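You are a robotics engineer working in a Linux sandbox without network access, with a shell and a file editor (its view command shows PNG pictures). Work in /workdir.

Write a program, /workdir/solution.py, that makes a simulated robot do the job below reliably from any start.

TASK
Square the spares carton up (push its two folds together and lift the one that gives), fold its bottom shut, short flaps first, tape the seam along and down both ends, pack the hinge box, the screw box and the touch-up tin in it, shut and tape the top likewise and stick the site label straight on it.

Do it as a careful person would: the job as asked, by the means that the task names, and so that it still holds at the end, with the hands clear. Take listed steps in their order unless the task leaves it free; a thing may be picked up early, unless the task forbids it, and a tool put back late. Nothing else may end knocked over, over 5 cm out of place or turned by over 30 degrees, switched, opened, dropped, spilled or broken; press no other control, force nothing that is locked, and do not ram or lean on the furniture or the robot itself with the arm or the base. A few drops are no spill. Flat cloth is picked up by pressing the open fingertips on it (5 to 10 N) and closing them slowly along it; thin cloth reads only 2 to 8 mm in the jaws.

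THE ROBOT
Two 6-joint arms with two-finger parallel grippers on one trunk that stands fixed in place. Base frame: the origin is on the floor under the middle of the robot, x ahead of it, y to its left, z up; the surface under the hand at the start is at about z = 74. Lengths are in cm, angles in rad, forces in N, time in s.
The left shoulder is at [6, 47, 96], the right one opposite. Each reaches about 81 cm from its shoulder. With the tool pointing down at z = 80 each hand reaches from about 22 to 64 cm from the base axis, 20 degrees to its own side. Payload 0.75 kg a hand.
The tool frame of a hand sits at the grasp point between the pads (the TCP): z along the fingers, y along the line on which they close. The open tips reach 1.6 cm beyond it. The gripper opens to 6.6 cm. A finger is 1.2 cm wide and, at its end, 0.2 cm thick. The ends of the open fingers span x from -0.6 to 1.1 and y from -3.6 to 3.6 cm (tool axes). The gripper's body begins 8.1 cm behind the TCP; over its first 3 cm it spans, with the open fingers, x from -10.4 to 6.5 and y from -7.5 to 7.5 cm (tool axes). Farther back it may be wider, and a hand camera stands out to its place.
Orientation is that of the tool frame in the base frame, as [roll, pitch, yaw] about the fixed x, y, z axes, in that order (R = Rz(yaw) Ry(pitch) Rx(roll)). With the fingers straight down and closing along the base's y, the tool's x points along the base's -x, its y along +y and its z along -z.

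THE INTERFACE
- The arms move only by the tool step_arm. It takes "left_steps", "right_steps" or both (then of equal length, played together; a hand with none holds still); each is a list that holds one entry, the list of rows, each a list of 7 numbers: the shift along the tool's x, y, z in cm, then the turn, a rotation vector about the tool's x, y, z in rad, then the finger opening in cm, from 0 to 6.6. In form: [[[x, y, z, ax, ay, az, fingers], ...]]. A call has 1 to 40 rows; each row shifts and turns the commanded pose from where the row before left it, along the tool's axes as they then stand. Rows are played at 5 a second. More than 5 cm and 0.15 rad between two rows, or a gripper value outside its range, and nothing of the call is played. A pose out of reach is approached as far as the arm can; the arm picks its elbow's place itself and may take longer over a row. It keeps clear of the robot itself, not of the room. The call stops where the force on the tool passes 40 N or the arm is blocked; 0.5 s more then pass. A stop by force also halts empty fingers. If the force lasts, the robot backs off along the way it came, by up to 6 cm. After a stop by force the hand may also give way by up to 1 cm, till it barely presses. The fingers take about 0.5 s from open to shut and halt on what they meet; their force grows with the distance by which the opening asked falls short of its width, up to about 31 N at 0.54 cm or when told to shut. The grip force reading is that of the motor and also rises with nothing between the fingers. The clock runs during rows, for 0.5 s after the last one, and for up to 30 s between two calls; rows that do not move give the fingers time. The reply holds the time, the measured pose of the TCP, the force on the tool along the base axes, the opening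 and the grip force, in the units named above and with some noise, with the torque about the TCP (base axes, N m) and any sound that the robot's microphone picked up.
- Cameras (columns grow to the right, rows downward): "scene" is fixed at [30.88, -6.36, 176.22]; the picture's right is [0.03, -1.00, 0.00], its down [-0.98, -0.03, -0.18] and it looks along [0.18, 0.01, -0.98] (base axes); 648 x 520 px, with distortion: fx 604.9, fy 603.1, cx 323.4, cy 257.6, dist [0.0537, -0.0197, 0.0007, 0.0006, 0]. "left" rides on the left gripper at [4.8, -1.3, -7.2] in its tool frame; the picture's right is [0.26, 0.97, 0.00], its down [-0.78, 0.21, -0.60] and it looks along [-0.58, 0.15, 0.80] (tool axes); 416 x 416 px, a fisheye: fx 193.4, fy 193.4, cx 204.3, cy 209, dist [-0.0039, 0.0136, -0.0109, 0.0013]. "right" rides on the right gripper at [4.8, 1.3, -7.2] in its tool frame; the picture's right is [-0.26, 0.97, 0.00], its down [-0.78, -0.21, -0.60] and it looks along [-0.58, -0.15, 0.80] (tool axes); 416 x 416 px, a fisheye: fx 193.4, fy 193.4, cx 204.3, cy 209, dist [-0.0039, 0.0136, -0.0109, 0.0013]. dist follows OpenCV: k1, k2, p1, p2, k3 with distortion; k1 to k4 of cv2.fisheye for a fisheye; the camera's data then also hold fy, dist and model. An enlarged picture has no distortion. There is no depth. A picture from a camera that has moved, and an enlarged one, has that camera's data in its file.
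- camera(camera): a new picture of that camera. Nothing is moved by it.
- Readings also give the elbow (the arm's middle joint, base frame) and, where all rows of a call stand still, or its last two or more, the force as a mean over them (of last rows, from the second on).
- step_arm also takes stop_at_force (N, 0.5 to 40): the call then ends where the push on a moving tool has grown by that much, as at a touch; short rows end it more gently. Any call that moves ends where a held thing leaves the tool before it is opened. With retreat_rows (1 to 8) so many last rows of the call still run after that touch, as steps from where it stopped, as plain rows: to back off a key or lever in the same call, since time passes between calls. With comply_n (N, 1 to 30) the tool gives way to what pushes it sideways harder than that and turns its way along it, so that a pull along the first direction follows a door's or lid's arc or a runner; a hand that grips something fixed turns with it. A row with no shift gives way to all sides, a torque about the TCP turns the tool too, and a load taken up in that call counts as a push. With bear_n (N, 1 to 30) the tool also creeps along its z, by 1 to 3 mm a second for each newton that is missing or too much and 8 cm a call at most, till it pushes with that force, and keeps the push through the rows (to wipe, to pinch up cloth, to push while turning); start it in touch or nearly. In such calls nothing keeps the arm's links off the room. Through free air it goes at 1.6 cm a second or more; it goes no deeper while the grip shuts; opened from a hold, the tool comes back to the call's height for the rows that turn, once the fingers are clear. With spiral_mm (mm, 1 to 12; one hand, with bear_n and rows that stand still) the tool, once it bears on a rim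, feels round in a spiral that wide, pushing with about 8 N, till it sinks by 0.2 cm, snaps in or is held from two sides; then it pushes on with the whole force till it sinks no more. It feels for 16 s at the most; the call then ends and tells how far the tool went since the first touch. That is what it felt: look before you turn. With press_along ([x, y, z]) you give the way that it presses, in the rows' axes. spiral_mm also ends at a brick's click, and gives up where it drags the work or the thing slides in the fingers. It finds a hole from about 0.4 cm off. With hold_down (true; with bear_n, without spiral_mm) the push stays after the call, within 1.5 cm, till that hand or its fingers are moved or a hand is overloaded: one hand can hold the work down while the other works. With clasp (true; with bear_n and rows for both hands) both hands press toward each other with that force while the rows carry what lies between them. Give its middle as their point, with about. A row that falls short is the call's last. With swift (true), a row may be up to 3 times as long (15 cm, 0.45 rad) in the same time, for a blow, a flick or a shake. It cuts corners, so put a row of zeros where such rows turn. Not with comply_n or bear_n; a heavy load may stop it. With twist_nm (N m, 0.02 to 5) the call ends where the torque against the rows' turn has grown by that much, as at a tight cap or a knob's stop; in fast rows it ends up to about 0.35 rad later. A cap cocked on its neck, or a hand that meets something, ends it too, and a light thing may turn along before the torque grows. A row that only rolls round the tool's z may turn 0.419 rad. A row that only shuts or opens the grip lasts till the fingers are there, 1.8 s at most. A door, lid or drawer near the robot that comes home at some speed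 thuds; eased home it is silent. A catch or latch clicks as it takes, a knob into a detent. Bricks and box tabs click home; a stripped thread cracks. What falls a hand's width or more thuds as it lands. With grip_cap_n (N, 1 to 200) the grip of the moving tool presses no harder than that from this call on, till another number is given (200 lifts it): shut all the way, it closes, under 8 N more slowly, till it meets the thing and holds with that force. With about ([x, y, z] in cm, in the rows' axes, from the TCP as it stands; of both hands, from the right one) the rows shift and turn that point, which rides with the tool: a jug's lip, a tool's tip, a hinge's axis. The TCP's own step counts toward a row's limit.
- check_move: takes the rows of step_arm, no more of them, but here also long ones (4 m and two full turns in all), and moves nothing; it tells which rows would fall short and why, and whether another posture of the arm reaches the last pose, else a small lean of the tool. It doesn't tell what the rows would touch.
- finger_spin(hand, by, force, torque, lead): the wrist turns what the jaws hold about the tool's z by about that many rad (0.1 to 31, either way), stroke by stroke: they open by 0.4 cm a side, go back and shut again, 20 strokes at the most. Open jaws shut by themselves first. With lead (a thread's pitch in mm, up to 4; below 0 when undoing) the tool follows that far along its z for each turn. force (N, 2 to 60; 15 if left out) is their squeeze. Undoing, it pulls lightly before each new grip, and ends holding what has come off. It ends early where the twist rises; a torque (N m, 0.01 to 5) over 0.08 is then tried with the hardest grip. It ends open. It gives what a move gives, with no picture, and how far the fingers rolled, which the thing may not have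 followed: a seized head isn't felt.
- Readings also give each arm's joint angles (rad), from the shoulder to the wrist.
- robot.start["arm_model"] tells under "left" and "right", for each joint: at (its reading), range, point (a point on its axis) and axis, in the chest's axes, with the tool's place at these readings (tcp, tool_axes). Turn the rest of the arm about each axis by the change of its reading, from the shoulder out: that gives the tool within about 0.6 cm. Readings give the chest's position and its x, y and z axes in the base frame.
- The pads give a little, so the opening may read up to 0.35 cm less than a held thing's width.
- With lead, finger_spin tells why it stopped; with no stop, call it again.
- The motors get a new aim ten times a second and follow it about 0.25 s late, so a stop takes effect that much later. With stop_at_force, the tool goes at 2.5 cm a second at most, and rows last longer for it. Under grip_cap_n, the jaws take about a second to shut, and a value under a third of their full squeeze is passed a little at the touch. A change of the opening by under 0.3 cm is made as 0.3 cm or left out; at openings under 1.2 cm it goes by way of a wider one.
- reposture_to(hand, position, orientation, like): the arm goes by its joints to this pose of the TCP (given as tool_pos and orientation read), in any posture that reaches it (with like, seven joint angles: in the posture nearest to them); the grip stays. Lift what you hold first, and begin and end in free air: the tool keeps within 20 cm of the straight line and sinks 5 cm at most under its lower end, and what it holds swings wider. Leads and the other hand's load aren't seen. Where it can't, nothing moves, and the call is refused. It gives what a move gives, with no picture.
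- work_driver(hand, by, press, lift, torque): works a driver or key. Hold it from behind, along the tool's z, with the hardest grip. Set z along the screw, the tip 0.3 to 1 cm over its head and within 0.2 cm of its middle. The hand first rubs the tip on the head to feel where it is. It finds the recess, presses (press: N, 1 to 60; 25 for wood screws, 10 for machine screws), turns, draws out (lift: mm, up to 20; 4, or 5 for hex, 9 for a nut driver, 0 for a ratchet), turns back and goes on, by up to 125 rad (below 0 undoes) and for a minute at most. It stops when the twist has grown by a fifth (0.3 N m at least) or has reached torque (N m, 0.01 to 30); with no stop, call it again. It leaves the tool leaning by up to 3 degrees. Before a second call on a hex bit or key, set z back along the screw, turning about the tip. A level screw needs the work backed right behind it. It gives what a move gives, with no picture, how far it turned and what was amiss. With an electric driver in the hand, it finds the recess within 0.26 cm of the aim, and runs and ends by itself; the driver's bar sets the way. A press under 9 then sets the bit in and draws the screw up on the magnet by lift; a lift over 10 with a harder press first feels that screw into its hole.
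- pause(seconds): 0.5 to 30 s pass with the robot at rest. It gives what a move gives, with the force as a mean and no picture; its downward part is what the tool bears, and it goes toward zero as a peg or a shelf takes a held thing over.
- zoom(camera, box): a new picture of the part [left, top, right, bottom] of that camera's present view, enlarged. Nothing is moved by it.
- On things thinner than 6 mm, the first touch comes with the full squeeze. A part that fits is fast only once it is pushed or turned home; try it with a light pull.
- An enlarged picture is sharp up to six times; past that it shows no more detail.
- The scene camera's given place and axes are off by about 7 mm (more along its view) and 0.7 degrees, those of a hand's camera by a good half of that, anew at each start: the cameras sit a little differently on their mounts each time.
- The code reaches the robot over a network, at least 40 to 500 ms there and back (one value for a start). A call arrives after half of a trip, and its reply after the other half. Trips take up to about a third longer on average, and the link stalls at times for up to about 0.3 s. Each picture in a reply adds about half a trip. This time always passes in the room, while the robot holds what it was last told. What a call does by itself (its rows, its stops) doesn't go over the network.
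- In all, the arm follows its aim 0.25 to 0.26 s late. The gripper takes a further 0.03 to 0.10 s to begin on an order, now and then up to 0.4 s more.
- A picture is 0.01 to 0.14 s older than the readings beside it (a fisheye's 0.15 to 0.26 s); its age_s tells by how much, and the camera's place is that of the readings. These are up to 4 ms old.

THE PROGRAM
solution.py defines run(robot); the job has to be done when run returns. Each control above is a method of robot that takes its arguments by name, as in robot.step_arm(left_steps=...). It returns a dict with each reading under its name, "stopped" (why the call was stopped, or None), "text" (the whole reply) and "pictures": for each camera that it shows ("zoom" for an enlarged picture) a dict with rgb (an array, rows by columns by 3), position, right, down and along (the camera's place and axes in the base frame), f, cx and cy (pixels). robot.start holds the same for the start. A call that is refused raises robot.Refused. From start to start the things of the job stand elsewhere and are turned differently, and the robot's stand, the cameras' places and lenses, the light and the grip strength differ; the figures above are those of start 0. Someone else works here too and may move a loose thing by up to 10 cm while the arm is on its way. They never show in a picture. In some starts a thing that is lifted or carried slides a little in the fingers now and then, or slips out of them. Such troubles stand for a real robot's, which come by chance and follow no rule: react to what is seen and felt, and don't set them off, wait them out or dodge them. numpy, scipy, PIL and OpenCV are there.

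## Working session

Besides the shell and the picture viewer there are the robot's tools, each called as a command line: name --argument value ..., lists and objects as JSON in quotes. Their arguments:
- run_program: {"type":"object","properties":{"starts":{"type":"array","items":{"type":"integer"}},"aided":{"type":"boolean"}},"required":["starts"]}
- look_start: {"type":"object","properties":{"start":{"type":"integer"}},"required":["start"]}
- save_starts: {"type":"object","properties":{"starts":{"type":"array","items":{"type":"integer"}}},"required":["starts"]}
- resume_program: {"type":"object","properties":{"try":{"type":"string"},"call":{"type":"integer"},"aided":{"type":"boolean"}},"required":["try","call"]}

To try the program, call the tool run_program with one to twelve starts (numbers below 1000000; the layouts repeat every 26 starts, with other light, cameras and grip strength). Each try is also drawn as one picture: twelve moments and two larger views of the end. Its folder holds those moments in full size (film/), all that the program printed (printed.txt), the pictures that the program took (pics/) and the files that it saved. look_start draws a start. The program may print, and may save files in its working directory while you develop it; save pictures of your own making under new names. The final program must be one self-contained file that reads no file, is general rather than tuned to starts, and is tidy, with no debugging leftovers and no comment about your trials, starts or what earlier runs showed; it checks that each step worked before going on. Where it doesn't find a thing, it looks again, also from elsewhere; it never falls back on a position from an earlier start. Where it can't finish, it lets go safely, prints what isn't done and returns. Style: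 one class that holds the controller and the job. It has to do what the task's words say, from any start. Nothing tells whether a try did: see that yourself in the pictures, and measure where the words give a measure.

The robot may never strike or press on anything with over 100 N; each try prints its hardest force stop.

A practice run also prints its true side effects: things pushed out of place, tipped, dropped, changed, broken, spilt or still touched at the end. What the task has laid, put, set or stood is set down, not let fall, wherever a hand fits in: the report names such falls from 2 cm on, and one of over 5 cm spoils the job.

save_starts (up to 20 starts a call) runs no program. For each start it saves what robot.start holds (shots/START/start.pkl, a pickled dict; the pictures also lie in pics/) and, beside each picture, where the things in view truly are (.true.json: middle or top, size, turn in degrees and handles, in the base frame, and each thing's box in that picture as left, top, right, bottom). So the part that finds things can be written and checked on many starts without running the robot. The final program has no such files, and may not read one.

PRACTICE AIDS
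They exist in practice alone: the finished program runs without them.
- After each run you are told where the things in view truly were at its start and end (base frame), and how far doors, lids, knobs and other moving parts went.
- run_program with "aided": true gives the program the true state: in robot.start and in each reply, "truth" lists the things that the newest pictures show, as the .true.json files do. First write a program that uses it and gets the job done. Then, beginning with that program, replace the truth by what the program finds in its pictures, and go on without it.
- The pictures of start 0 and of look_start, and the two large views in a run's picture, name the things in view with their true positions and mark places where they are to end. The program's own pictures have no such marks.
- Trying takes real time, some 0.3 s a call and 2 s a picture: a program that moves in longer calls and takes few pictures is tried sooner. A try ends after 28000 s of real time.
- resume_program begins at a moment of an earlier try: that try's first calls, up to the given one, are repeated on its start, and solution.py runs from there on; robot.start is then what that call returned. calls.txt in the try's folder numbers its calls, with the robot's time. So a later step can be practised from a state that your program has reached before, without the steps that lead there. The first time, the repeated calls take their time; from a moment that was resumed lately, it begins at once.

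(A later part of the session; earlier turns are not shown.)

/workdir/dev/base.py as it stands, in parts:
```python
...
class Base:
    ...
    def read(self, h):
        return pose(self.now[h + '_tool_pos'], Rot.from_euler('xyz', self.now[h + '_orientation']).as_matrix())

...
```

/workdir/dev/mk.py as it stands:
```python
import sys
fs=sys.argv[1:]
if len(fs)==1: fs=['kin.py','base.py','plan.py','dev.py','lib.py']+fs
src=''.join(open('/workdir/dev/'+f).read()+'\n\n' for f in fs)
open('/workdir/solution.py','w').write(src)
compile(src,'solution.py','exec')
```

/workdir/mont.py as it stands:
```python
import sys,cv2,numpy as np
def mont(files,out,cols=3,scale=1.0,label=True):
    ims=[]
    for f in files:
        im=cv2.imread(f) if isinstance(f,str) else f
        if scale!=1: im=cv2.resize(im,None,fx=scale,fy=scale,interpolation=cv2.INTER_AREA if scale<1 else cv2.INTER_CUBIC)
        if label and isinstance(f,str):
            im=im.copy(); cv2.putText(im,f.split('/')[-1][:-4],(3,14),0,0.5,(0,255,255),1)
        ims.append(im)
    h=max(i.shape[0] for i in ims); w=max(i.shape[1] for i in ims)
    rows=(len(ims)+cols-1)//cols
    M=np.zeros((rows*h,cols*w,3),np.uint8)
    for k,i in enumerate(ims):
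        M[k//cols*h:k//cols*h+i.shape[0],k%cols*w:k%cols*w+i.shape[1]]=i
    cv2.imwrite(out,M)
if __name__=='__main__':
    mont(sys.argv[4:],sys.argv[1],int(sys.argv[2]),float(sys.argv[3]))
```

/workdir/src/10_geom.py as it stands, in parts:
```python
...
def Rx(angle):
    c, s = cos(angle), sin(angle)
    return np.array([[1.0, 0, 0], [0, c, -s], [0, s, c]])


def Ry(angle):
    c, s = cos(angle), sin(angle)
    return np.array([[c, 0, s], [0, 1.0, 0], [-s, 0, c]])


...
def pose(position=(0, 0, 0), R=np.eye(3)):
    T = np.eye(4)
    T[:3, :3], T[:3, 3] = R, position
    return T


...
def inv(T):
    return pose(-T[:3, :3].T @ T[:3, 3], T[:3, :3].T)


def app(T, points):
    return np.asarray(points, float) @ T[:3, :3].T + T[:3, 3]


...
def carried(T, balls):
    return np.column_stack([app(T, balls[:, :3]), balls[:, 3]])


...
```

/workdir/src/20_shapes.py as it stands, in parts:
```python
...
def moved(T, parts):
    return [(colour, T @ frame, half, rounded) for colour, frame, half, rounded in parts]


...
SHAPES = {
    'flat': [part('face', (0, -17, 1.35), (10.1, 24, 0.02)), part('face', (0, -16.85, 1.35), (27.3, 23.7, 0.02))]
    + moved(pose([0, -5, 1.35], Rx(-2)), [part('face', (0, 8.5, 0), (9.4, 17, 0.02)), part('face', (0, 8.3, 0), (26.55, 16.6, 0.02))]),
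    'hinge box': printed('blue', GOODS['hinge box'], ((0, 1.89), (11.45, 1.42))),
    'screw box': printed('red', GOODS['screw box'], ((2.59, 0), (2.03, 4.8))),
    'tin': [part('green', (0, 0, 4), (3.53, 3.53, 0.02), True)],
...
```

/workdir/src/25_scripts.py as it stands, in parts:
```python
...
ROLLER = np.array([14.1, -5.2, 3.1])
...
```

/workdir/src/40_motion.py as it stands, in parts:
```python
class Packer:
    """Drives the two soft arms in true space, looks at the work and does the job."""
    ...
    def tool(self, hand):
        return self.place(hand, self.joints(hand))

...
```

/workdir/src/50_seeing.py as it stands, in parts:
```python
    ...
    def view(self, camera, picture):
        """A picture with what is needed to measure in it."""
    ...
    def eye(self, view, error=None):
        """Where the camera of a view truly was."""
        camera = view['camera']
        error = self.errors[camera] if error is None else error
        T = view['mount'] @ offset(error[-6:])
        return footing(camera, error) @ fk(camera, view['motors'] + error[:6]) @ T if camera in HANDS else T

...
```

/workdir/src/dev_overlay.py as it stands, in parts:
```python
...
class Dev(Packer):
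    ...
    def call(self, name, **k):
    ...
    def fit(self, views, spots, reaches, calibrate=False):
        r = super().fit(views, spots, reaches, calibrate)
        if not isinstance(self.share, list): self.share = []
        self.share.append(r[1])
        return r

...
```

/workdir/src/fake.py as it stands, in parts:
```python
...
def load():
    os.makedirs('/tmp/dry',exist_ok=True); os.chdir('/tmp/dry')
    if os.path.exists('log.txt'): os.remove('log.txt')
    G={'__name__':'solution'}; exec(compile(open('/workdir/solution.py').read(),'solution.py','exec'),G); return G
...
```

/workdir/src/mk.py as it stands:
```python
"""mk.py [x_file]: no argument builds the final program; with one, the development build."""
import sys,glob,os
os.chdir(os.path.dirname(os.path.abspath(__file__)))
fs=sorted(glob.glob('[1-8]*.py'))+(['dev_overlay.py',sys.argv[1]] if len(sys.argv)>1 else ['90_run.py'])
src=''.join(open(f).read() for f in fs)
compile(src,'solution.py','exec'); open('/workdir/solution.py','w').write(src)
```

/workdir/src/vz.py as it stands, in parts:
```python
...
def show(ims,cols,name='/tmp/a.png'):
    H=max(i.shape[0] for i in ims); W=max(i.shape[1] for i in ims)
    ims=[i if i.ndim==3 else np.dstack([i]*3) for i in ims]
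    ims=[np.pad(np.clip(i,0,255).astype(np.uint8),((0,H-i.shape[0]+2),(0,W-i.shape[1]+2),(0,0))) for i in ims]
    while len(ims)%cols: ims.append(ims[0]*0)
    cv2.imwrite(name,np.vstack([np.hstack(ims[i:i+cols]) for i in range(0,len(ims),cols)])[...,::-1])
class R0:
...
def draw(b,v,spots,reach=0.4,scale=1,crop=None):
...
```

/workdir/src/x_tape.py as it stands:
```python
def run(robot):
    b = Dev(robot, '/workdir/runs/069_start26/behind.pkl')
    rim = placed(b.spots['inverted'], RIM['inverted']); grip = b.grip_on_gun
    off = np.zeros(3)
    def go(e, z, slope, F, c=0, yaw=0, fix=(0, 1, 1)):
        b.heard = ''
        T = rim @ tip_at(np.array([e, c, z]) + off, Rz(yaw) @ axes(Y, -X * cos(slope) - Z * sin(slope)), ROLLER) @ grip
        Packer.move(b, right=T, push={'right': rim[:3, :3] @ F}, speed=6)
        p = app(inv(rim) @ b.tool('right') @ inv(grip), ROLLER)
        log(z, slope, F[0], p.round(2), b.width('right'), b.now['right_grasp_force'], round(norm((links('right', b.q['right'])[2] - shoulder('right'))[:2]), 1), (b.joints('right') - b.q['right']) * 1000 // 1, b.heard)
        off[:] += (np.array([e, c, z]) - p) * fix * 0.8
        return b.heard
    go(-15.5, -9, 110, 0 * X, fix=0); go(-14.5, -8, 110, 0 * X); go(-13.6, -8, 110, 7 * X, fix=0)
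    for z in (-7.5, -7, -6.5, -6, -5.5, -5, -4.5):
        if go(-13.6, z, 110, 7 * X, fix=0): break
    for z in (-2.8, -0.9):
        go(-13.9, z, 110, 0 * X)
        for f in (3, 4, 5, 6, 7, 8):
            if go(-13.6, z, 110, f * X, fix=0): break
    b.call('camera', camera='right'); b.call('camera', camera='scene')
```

```bash
cd /workdir; grep -v NOTE runs/080_start26/log.txt | cut -c1-200
```

```text
-9 110 0.0 [-15.64   0.42  -8.97] 2.18 32.4 52.6 [ -8.  -4.   2. -10.   0.   9.] 
-8 110 0.0 [-14.62   0.17  -8.06] 2.18 31.7 51.7 [-4.  3. -7. -9.  2.  6.] 
-8 110 7.0 [-13.27  -0.07  -7.81] 2.21 32.0 51.0 [ 1. -2. -2. -9.  1. 18.] 
-7.5 110 7.0 [-13.14  -0.1   -7.72] 2.22 32.2 51.0 [ 2.  5.  0. -7.  4. 12.] 
-7 110 7.0 [-12.9   -0.16  -7.16] 2.24 31.6 51.0 [  6.   7.  -6. -15.   8.  22.] 
-6.5 110 7.0 [-12.87  -0.15  -6.54] 2.24 31.8 51.1 [  6.   5.  -8. -17.   9.  25.] 
-6 110 7.0 [-12.9   -0.2   -6.07] 2.24 32.6 51.1 [  6.   8. -11. -17.  10.  26.] 
-5.5 110 7.0 [-12.9   -0.17  -5.54] 2.24 32.2 51.1 [  5.   9. -13. -18.  13.  28.] 
-5 110 7.0 [-12.88  -0.27  -4.91] 2.24 31.7 51.1 [  8.   2.  -6. -14.   4.  23.] 
-4.5 110 7.0 [-12.86  -0.25  -4.59] 2.24 32.4 51.1 [  9.   2.  -1. -11.   3.  16.] 
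-2.8 110 0.0 [-14.08   0.28  -3.04] 2.18 31.8 51.3 [ -7.   3.  -2. -13.   2.   7.] 
-2.8 110 3.0 [-13.65   0.02  -2.76] 2.18 31.5 51.2 [ -5.  -1.  -1. -16.   1.   9.] 
-2.8 110 4.0 [-13.63  -0.    -2.75] 2.18 31.9 51.2 [ -4.  -2.   2. -15.  -1.   8.] 
-2.8 110 5.0 [-13.54  -0.13  -2.67] 2.18 32.2 51.2 [ -2.  -3.   3. -10.  -2.   6.] 
-2.8 110 6.0 [-13.46  -0.16  -2.65] 2.18 32.2 51.2 [-2. -2.  3. -7.  0.  8.] 
-2.8 110 7.0 [-13.25  -0.29  -2.66] 2.22 31.8 51.2 [ 2. -2.  3. -7.  1.  8.] 
-2.8 110 8.0 [-12.79  -0.39  -2.47] 2.26 32.2 51.2 [ 5. -2.  4. -6.  4. 24.] 
-0.9 110 0.0 [-14.04  -0.15  -0.77] 2.18 32.7 51.5 [-5.  4. -7. -9.  2. 11.] 
-0.9 110 3.0 [-13.72  -0.08  -0.93] 2.18 32.4 51.2 [-2. -2.  1. -8. -4. -1.] 
-0.9 110 4.0 [-13.69  -0.1   -0.92] 2.18 32.4 51.2 [-2. -2.  2. -7. -3. -3.] 
-0.9 110 5.0 [-13.62  -0.12  -0.86] 2.18 32.4 51.2 [-2. -1.  1. -4.  3. -4.] 
-0.9 110 6.0 [-13.5   -0.24  -0.81] 2.18 32.4 51.2 [ 0. -1.  1. -1.  4. -4.] 
-0.9 110 7.0 [-13.32  -0.3   -0.74] 2.2 32.3 51.2 [ 3. -3.  3.  0.  4. -2.] 
-0.9 110 8.0 [-12.9   -0.33  -0.76] 2.24 32.0 51.2 [ 6. -3.  8. -1.  5.  8.] 
```

```bash
cd /workdir/src; python3 - <<'EOF'
s=open('x_tape.py').read()
i=s.index("    go(-15.5, -9")
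s=s[:i]+'''    go(-15.5, -6, 110, 0 * X, 1, fix=0); go(-14.5, -5.3, 110, 0 * X, 1)
    go(-13.9, -4.8, 110, 0 * X, 1)
    for f in (2, 3, 4, 5, 6, 7):
        if go(-13.6, -4.8, 110, f * X, 1, fix=0): break
    go(-13.9, -2.8, 110, 0 * X, 3.2)
    for c in (3.2, 2.7, 2.2, 1.7, 1.2, 0.7):
        go(-13.9, -2.8, 110, 0 * X, c)
        if go(-13.6, -2.8, 110, 6.5 * X, c, fix=0): break
    for c in (-0.3, 0, 0.3, 0.6, 0.9):
        go(-13.9, -0.9, 110, 0 * X, c)
        if go(-13.6, -0.9, 110, 6.5 * X, c, fix=0): break
    b.call('camera', camera='right'); b.call('camera', camera='scene')
'''
open('x_tape.py','w').write(s)
EOF
python3 mk.py x_tape.py
```

```text
(no output)
```

resume_program --try "069_start26" --call 196

```text
start 26: the program ran to its end; ended at 475 s after 19 calls; force stops 0; side effects: site carton back bottom is still touched; site carton front bottom is still touched; site tape gun is still touched; picture: runs/081_start26/film.png
truly, at the start (base frame, cm): spares carton middle [50.0, -11.5, 74.2], turned -90.0 degrees; hinge box middle [45.9, 22.0, 75.8], turned -91.0 degrees; spares carton inside top [45.5, -11.5, 82.8], turned -90.0 degrees; screw box middle [46.3, 9.3, 75.9], turned -115.0 degrees; touch-up tin middle [33.6, 8.6, 76.0], turned -113.0 degrees; site label middle [60.5, 13.0, 81.5], turned -90.0 degrees; spares carton back bottom flap middle [40.6, -28.5, 75.2], turned to 0.0 degrees (shut 90.0, open 0.0); spares carton back wall middle [50.0, -28.5, 75.2], turned to 178.0 degrees (shut 90.0, open 0.0); spares carton front bottom flap middle [40.6, -11.5, 74.2], turned to 0.0 degrees (shut 90.0, open 0.0); spares carton left bottom flap middle [41.0, -8.0, 74.9], turned to 0.0 degrees (shut 90.0,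 open 0.0); spares carton left wall middle [50.0, -8.0, 74.9], turned to 2.0 degrees (shut 90.0, open 0.0); spares carton back top flap middle [59.4, -28.5, 75.2], turned to 0.0 degrees (shut 90.0, open 0.0); spares carton front top flap middle [59.4, -11.5, 74.2], turned to 0.0 degrees (shut 90.0, open 0.0); spares carton left top flap middle [59.0, -8.0, 74.9], turned to 0.0 degrees (shut 90.0, open 0.0); label feeder middle [63.1, 13.0, 77.7], turned -90.0 degrees; red tape gun middle [50.9, -53.3, 76.9], turned 5.0 degrees
truly, at the end (base frame, cm): spares carton middle [39.3, -21.2, 87.6], turned -23.0 degrees; hinge box middle [46.6, 26.4, 75.8], turned 0.0 degrees; spares carton inside top [42.7, -13.3, 92.1], turned -23.0 degrees; screw box middle [60.2, 26.4, 75.9], turned -90.0 degrees; site label middle [60.5, 13.0, 81.5], turned -90.0 degrees; spares carton left bottom flap middle [35.7, -10.4, 92.3], turned to 90.0 degrees (shut 90.0, open 0.0); red tape gun middle [64.3, -21.9, 102.7], turned 146.0 degrees; spares carton back bottom flap middle [45.0, -9.5, 92.7], turned to 90.3 degrees (shut 90.0, open 0.0); spares carton front bottom flap middle [41.0, -17.3, 92.7], turned to 90.3 degrees (shut 90.0, open 0.0); spares carton left wall middle [31.8, -8.5, 87.6], turned to 87.9 degrees (shut 90.0, open 0.0); spares carton back wall middle [46.7, -5.5, 87.6], turned to 92.1 degrees (shut 90.0, open 0.0); spares carton right bottom flap middle [50.3, -16.4, 92.3], turned to 90.0 degrees (shut 90.0, open 0.0); spares carton left top flap middle [31.9, -8.5, 78.6], turned to 0.1 degrees (shut 90.0, open 0.0); spares carton back top flap middle [46.8, -5.4, 78.3], turned to -1.1 degrees (shut 90.0, open 0.0); spares carton right wall middle [54.2, -18.2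, 87.6], turned to 87.9 degrees (shut 90.0, open 0.0); carton leaflet middle [84.9, -20.0, 87.3], turned -90.0 degrees
truly, parts that move: spares carton back bottom flap turns from 90 (shut) to 0 (open) degrees: 0 at the start, 0 to 90.3 on the way, 90.3 at the end; spares carton back wall turns from 90 (shut) to 0 (open) degrees: 178 at the start, 92.1 to 178 on the way, 92.1 at the end; spares carton front bottom flap turns from 90 (shut) to 0 (open) degrees: 0 at the start, 0 to 90.3 on the way, 90.3 at the end; spares carton left bottom flap turns from 90 (shut) to 0 (open) degrees: 0 at the start, 0 to 90 on the way, 90 at the end; spares carton left wall turns from 90 (shut) to 0 (open) degrees: 2 at the start, 2 to 87.9 on the way, 87.9 at the end; spares carton back top flap turns from 90 (shut) to 0 (open) degrees: 0 at the start, -1.3 to 0 on the way, -1.1 at the end; spares carton front top flap turns from 90 (shut) to 0 (open) degrees: 0 at the start, 0 to 0 on the way, 0 at the end; spares carton left top flap turns from 90 (shut) to 0 (open) degrees: 0 at the start, 0 to 0.1 on the way, 0.1 at the end
```

```bash
cd /workdir; grep -v NOTE runs/081_start26/log.txt | cut -c1-200
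```

```text
-6 110 0.0 [-15.77   1.38  -6.04] 2.18 32.4 52.1 [ -9.   4. -10. -12.   4.  12.] 
-5.3 110 0.0 [-14.71   1.16  -5.4 ] 2.18 31.7 51.2 [-5.  4. -7. -7.  0.  5.] 
-4.8 110 0.0 [-14.13   1.1   -4.83] 2.18 31.9 50.8 [-5.  1. -3. -6. -1.  1.] 
-4.8 110 2.0 [-13.67   0.82  -4.93] 2.18 32.0 50.6 [-1.  3.  1.  1.  0. -6.] 
-4.8 110 3.0 [-13.64   0.89  -4.96] 2.18 32.2 50.6 [-1.  1.  2. -4. -2. -4.] 
-4.8 110 4.0 [-13.57   0.92  -4.89] 2.18 31.8 50.6 [-1. -1.  3. -4. -2. -2.] 
-4.8 110 5.0 [-13.56   0.92  -4.87] 2.18 32.2 50.6 [-1. -1.  4. -3. -2. -2.] 
-4.8 110 6.0 [-13.53   0.86  -4.84] 2.18 32.2 50.6 [ 0. -1.  4. -2. -2. -2.] heard: rip
-2.8 110 0.0 [-14.18   3.37  -2.6 ] 2.18 32.2 49.7 [-11.   4. -12. -10.   8.  15.] 
-2.8 110 0.0 [-14.22   3.33  -2.68] 2.18 31.9 49.8 [-11.  -2.  -6. -12.   8.   8.] 
-2.8 110 6.5 [-13.3    2.94  -3.05] 2.2 32.0 49.6 [-2.  1.  3. -5.  7.  9.] 
-2.8 110 0.0 [-13.72   2.36  -2.82] 2.18 31.1 50.1 [-2. -2. -1. -6.  4. 11.] 
-2.8 110 6.5 [-13.25   2.51  -3.08] 2.21 31.9 49.7 [ 3.  3. -1. -6.  7.  4.] 
-2.8 110 0.0 [-13.73   1.99  -2.93] 2.18 31.6 50.2 [ 1.  1. -2. -3.  0.  7.] 
-2.8 110 6.5 [-13.4    2.22  -2.94] 2.2 32.2 49.9 [ 1.  3. -4. -9.  1. 10.] heard: rip
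-0.9 110 0.0 [-13.88  -0.18  -0.98] 2.18 31.8 51.5 [-3.  5. -8. -9.  2. 15.] 
-0.9 110 6.5 [-13.39  -0.26  -1.32] 2.2 31.9 51.3 [-1.  8.  1. -5.  7.  4.] heard: rip
```

```bash
cd /workdir; grep -n "fold_longs" runs/068_start26/log.txt | cut -c1-190 | tail -12; for r in 073 074 075 080 081; do ls runs/${r}_start26/dump; grep "gun in" runs/${r}_start26/log.txt; done; python3 mont.py /tmp/a.png 4 0.75 $(ls runs/07[345]_start26/pics/*right.png runs/081_start26/pics/*right.png | grep -v /000_)
```

```text
55:[177] fold_longs:1574 L p[35.9 -3.7 97.7] e[ 0.1 -0.1  0.1] F[ 1. -6. -2.] w3.05
56:[178] fold_longs:1574 L p[29.9 -3.5 99.5] e[-0.1 -0.2 -0. ] F[-1. -8. -1.] w3.05
58:[180] fold_longs:1576 L p[46.2 -1.5 99.6] e[ 0.  -0.1 -0.3] F[-5.  6. -0.] w0.0
59:[181] fold_longs:1576 R p[ 38.7 -24.2  99.3] e[-0.2  0.1 -0. ] F[2. 1. 1.] w0.0
60:[182] fold_longs:1576 L p[45.  -8.5 96.1] e[1.4 0.4 1.5] F[ 4. -1.  9.] w0.0 R p[ 40.2 -21.5  99.9] e[ 0.1 -0.3 -0.1] F[-5. -4. -1.] w0.0
61:[183] fold_longs:1576 L p[44.7 -8.3 94.6] e[1.1 0.6 0. ] F[ 7. -6. 24.] w0.0
62:[184] fold_longs:1576 L p[45.  -7.8 94.5] e[ 1.4  1.2 -0. ] F[ 2.  5. 28.] w0.0 R p[ 42.9 -15.3  94.6] e[ 0.1 -0.6  0. ] F[-5. -6. 24.] w0.0
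63:[185] fold_longs:1576 L p[ 45.4  -3.4 100.1] e[0.1 0.1 0.2] F[ 8. -8. -0.] w0.0
64:[186] fold_longs:1576 L p[ 38.9  -6.5 100.4] e[-0.1 -0.1  0.4] F[ 0. -1.  2.] w4.58
65:[187] fold_longs:1576 L p[37.7 -9.5 94.6] e[ 0.   0.1 -0. ] F[ 0. -3. 15.] w4.56
66:[188] fold_longs:1576 L p[37.5 -9.6 94.6] e[-0.2  0.  -0. ] F[-1.  2. 27.] w4.58 R p[ 40.6 -20.  100.1] e[-0.  -0.  -0.1] F[ 6.  3. -0.] w0.0
69:== fold_longs_inverted call 189 t 430
0191_right.pkl
0199_scene.pkl
0191_right.pkl
0195_right.pkl
0197_right.pkl
0199_right.pkl
0201_right.pkl
0203_right.pkl
0205_right.pkl
0207_right.pkl
  gun in hand (age 0): centre [ 0.   0.2 -0.8] handle [0.1 0.2 1.1] pivot 11.8
  gun in hand (age 0): centre [ 0.3  0.1 -0.7] handle [0.6 0.  1.3] pivot 12.9
  gun in hand (age 0): centre [ 0.1  0.3 -0.7] handle [0.3 0.2 1.3] pivot 12.6
  gun in hand (age 0): centre [ 0.1  0.4 -0.7] handle [0.4 0.2 1.3] pivot 12.9
  gun in hand (age 0): centre [ 0.2  0.3 -0.7] handle [0.4 0.2 1.3] pivot 12.6
  gun in hand (age 0): centre [ 0.1  0.3 -0.7] handle [0.4 0.1 1.3] pivot 12.9
  gun in hand (age 0): centre [ 0.1  0.3 -0.7] handle [0.4 0.1 1.3] pivot 12.7
0219_right.pkl
  gun in hand (age 0): centre [ 0.2  0.1 -0.1] handle [ 0.2 -0.1  0.3] pivot 2.6
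0221_right.pkl
0222_scene.pkl
0214_right.pkl
0215_scene.pkl
```

View /tmp/a.png

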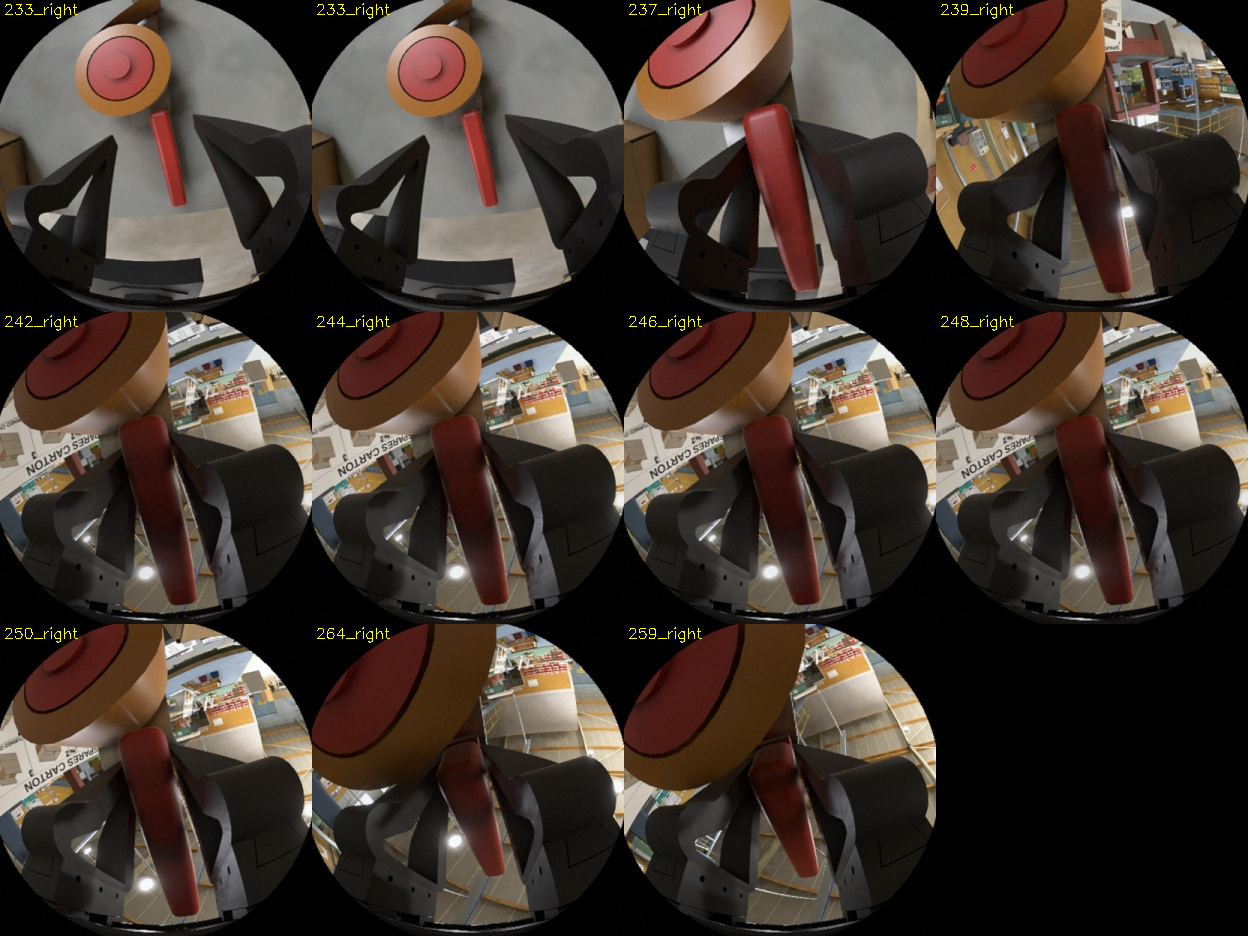

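```bash
cd /workdir/src; cat > /tmp/t1.py <<'EOF'
exec(open('/workdir/src/vz.py').read())
_shape=shape
def held(spot):
    "slide along the handle, rise, pivot"
    G=pose([-3.45,-1.75,2.3])
    return G@pose([spot[0],0,spot[1]],Ry(spot[2]))@inv(G)
def shape(name,spot):
    return moved(held(spot),SHAPES['gun']) if name=='held' else _shape(name,spot)
ims=[]
for run,n,st in (('075','0219','069'),('080','0221','069'),('081','0214','069'),('074','0195',0),('074','0197',0),('074','0199',0)):
    d=pickle.load(open(f'/workdir/runs/{run}_start26/dump/{n}_right.pkl','rb'))
    b=Packer(R0(d['now'])); b.errors=d['errors']; b.grey=d['grey']; b.errors['still']=np.zeros(6)
    grip=pose([-3.45,-1.75,2.3],Rx(180))
    v=b.view('right',d['pic']); T=grip@inv(b.tool('right'))
    v.update(mount=T@b.eye(v),arms=carried(T,v['arms']),camera='still')
    t=time.time()
    res=[b.fit([v],{'held':(0,0,p)},(1.2,0.7,0.4,0.2,0.1)) for p in (0,12,24,36)]
    print(run,n,[(s['held'].round(2),round(sh['held'],2)) for s,sh in res],round(time.time()-t,1))
    s,sh=max(res,key=lambda r:r[1]['held'])
    g=d['things']['red tape gun']; a,h=app(T,np.add(g['centre'],[.45,.45,0])),app(T,np.add(g['handles'][0],[.45,.45,0]))
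    print('   truth',app(inv(held(s['held'])),a)-[0,0,2.9],app(inv(held(s['held'])),h)-[-9.3,-1.7,2.9],'roller',app(held(s['held']),ROLLER)-ROLLER)
    ims.append(draw(b,v,s,0.1,1))
show(ims,3)
EOF
python3 /tmp/t1.py
```

```text
075 0219 [(array([ 0.51, -0.09,  0.65]), np.float64(0.65)), (array([0.36, 0.12, 3.58]), np.float64(0.57)), (array([ 0.  ,  0.59, 19.83]), np.float64(0.26)), (array([ 0.18,  0.22, 34.27]), np.float64(0.3))] 0.0
   truth [-0.28  0.17  0.06] [-0.31 -0.01  0.38] roller [ 0.52  0.   -0.29]
080 0221 [(array([0.53, 0.32, 4.54]), np.float64(0.62)), (array([0.53, 0.34, 4.59]), np.float64(0.65)), (array([ 0.74, -0.34, 18.48]), np.float64(0.46)), (array([ 0.06, -0.05, 36.45]), np.float64(0.32))] 0.0
   truth [ 3.56 -0.21  0.49] [ 4.8  -3.45  0.05] roller [ 0.54  0.   -1.07]
081 0214 [(array([ 0.59, -0.26, -1.3 ]), np.float64(0.71)), (array([0.34, 0.08, 3.49]), np.float64(0.7)), (array([ 0.27, -0.74, 19.02]), np.float64(0.28)), (array([ 0.15,  0.23, 34.92]), np.float64(0.22))] 0.0
   truth [ 3.25 -0.83  0.3 ] [ 4.48 -4.05  0.74] roller [0.57 0.   0.14]
074 0195 [(array([ 1.03,  0.1 , -1.65]), np.float64(0.39)), (array([ 0.81, -0.77, 22.44]), np.float64(0.74)), (array([ 0.75, -0.52, 26.09]), np.float64(0.81)), (array([ 0.67, -0.15, 32.1 ]), np.float64(0.89))] 0.0
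   truth [-0.01  0.06  0.08] [-0.13  0.13 -0.63] roller [-1.59  0.   -9.6 ]
074 0197 [(array([ 0.9 , -0.37, -1.66]), np.float64(0.39)), (array([ 0.84, -0.78, 21.79]), np.float64(0.79)), (array([ 0.77, -0.57, 25.39]), np.float64(0.88)), (array([ 0.64, -0.08, 34.14]), np.float64(0.68))] 0.0
   truth [ 0.07 -0.03  0.13] [ 0.12 -0.09  0.71] roller [-0.58  0.   -8.17]
074 0199 [(array([ 1.04, -0.09,  0.43]), np.float64(0.6)), (array([ 0.82, -0.73, 22.94]), np.float64(0.89)), (array([ 0.78, -0.59, 25.05]), np.float64(0.89)), (array([ 0.73, -0.31, 28.57]), np.float64(0.89))] 0.0
   truth [-0.16  0.22  0.13] [-0.18  0.09  0.7 ] roller [-0.53  0.   -8.09]
```

View /tmp/a.png

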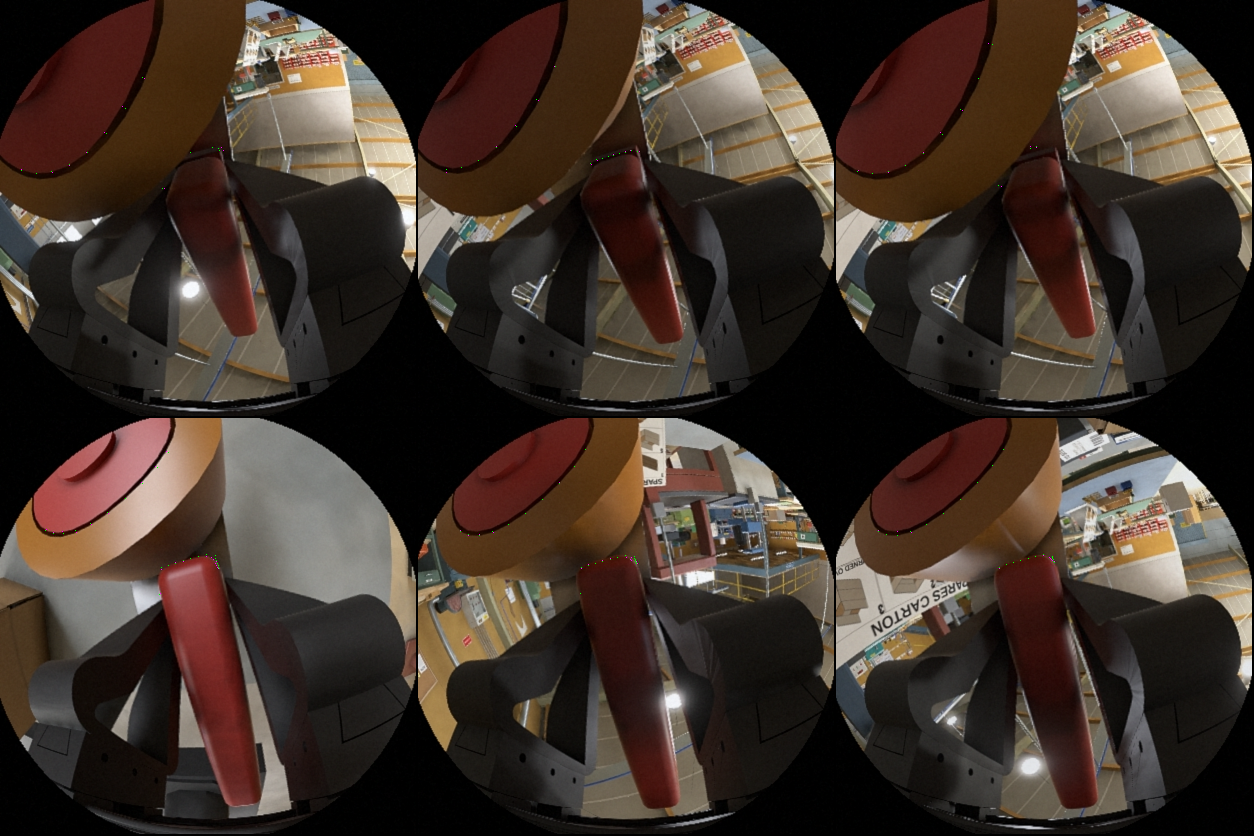

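```bash
cd /workdir/src; sed -i "s/arms=carried(T,v\['arms'\])/arms=np.zeros((0,4))/" /tmp/t1.py; python3 /tmp/t1.py
```

```text
075 0219 [(array([0.35, 0.05, 3.34]), np.float64(0.55)), (array([ 0.18, -0.5 ,  6.06]), np.float64(0.63)), (array([ 0.05, -0.94,  8.33]), np.float64(0.56)), (array([ 0.09, -0.77, 33.57]), np.float64(0.21))] 0.0
   truth [-0.07  0.17  0.8 ] [-0.09 -0.01  0.24] roller [ 0.16  0.   -2.36]
080 0221 [(array([ 0.83, -0.19, -1.26]), np.float64(0.34)), (array([0.56, 0.49, 4.77]), np.float64(0.35)), (array([ 0.01, -1.82, 17.32]), np.float64(0.28)), (array([ 0.06, -0.08, 36.31]), np.float64(0.21))] 0.0
   truth [ 3.54 -0.21  0.36] [ 4.78 -3.45 -0.1 ] roller [ 0.57  0.   -0.97]
081 0214 [(array([0.32, 0.12, 3.82]), np.float64(0.43)), (array([0.32, 0.11, 3.87]), np.float64(0.42)), (array([-0.05, -1.72, 13.57]), np.float64(0.39)), (array([-0.04, -0.05, 37.21]), np.float64(0.14))] 0.0
   truth [ 3.44 -0.83  0.54] [ 4.65 -4.05  0.26] roller [ 0.34  0.   -1.06]
074 0195 [(array([ 1.27,  0.89, -0.34]), np.float64(0.55)), (array([ 0.73, -0.41, 27.41]), np.float64(0.7)), (array([ 0.72, -0.38, 28.33]), np.float64(0.83)), (array([ 0.71, -0.4 , 28.45]), np.float64(0.83))] 0.0
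   truth [-0.13  0.06  0.03] [-0.27  0.13 -0.06] roller [-1.    0.   -8.81]
074 0197 [(array([0.49, 1.17, 6.92]), np.float64(0.27)), (array([ 0.74, -0.41, 27.27]), np.float64(0.76)), (array([ 0.71, -0.36, 29.2 ]), np.float64(0.77)), (array([ 0.7 , -0.38, 29.36]), np.float64(0.79))] 0.0
   truth [ 0.16 -0.03  0.24] [ 0.2  -0.09  0.18] roller [-1.16  0.   -9.09]
074 0199 [(array([0.41, 1.17, 9.43]), np.float64(0.36)), (array([ 0.72, -0.28, 28.93]), np.float64(0.84)), (array([ 0.72, -0.29, 28.98]), np.float64(0.84)), (array([ 0.72, -0.29, 29.07]), np.float64(0.84))] 0.0
   truth [-0.01  0.22  0.11] [-0.05  0.09  0.05] roller [-1.08  0.   -8.87]
```

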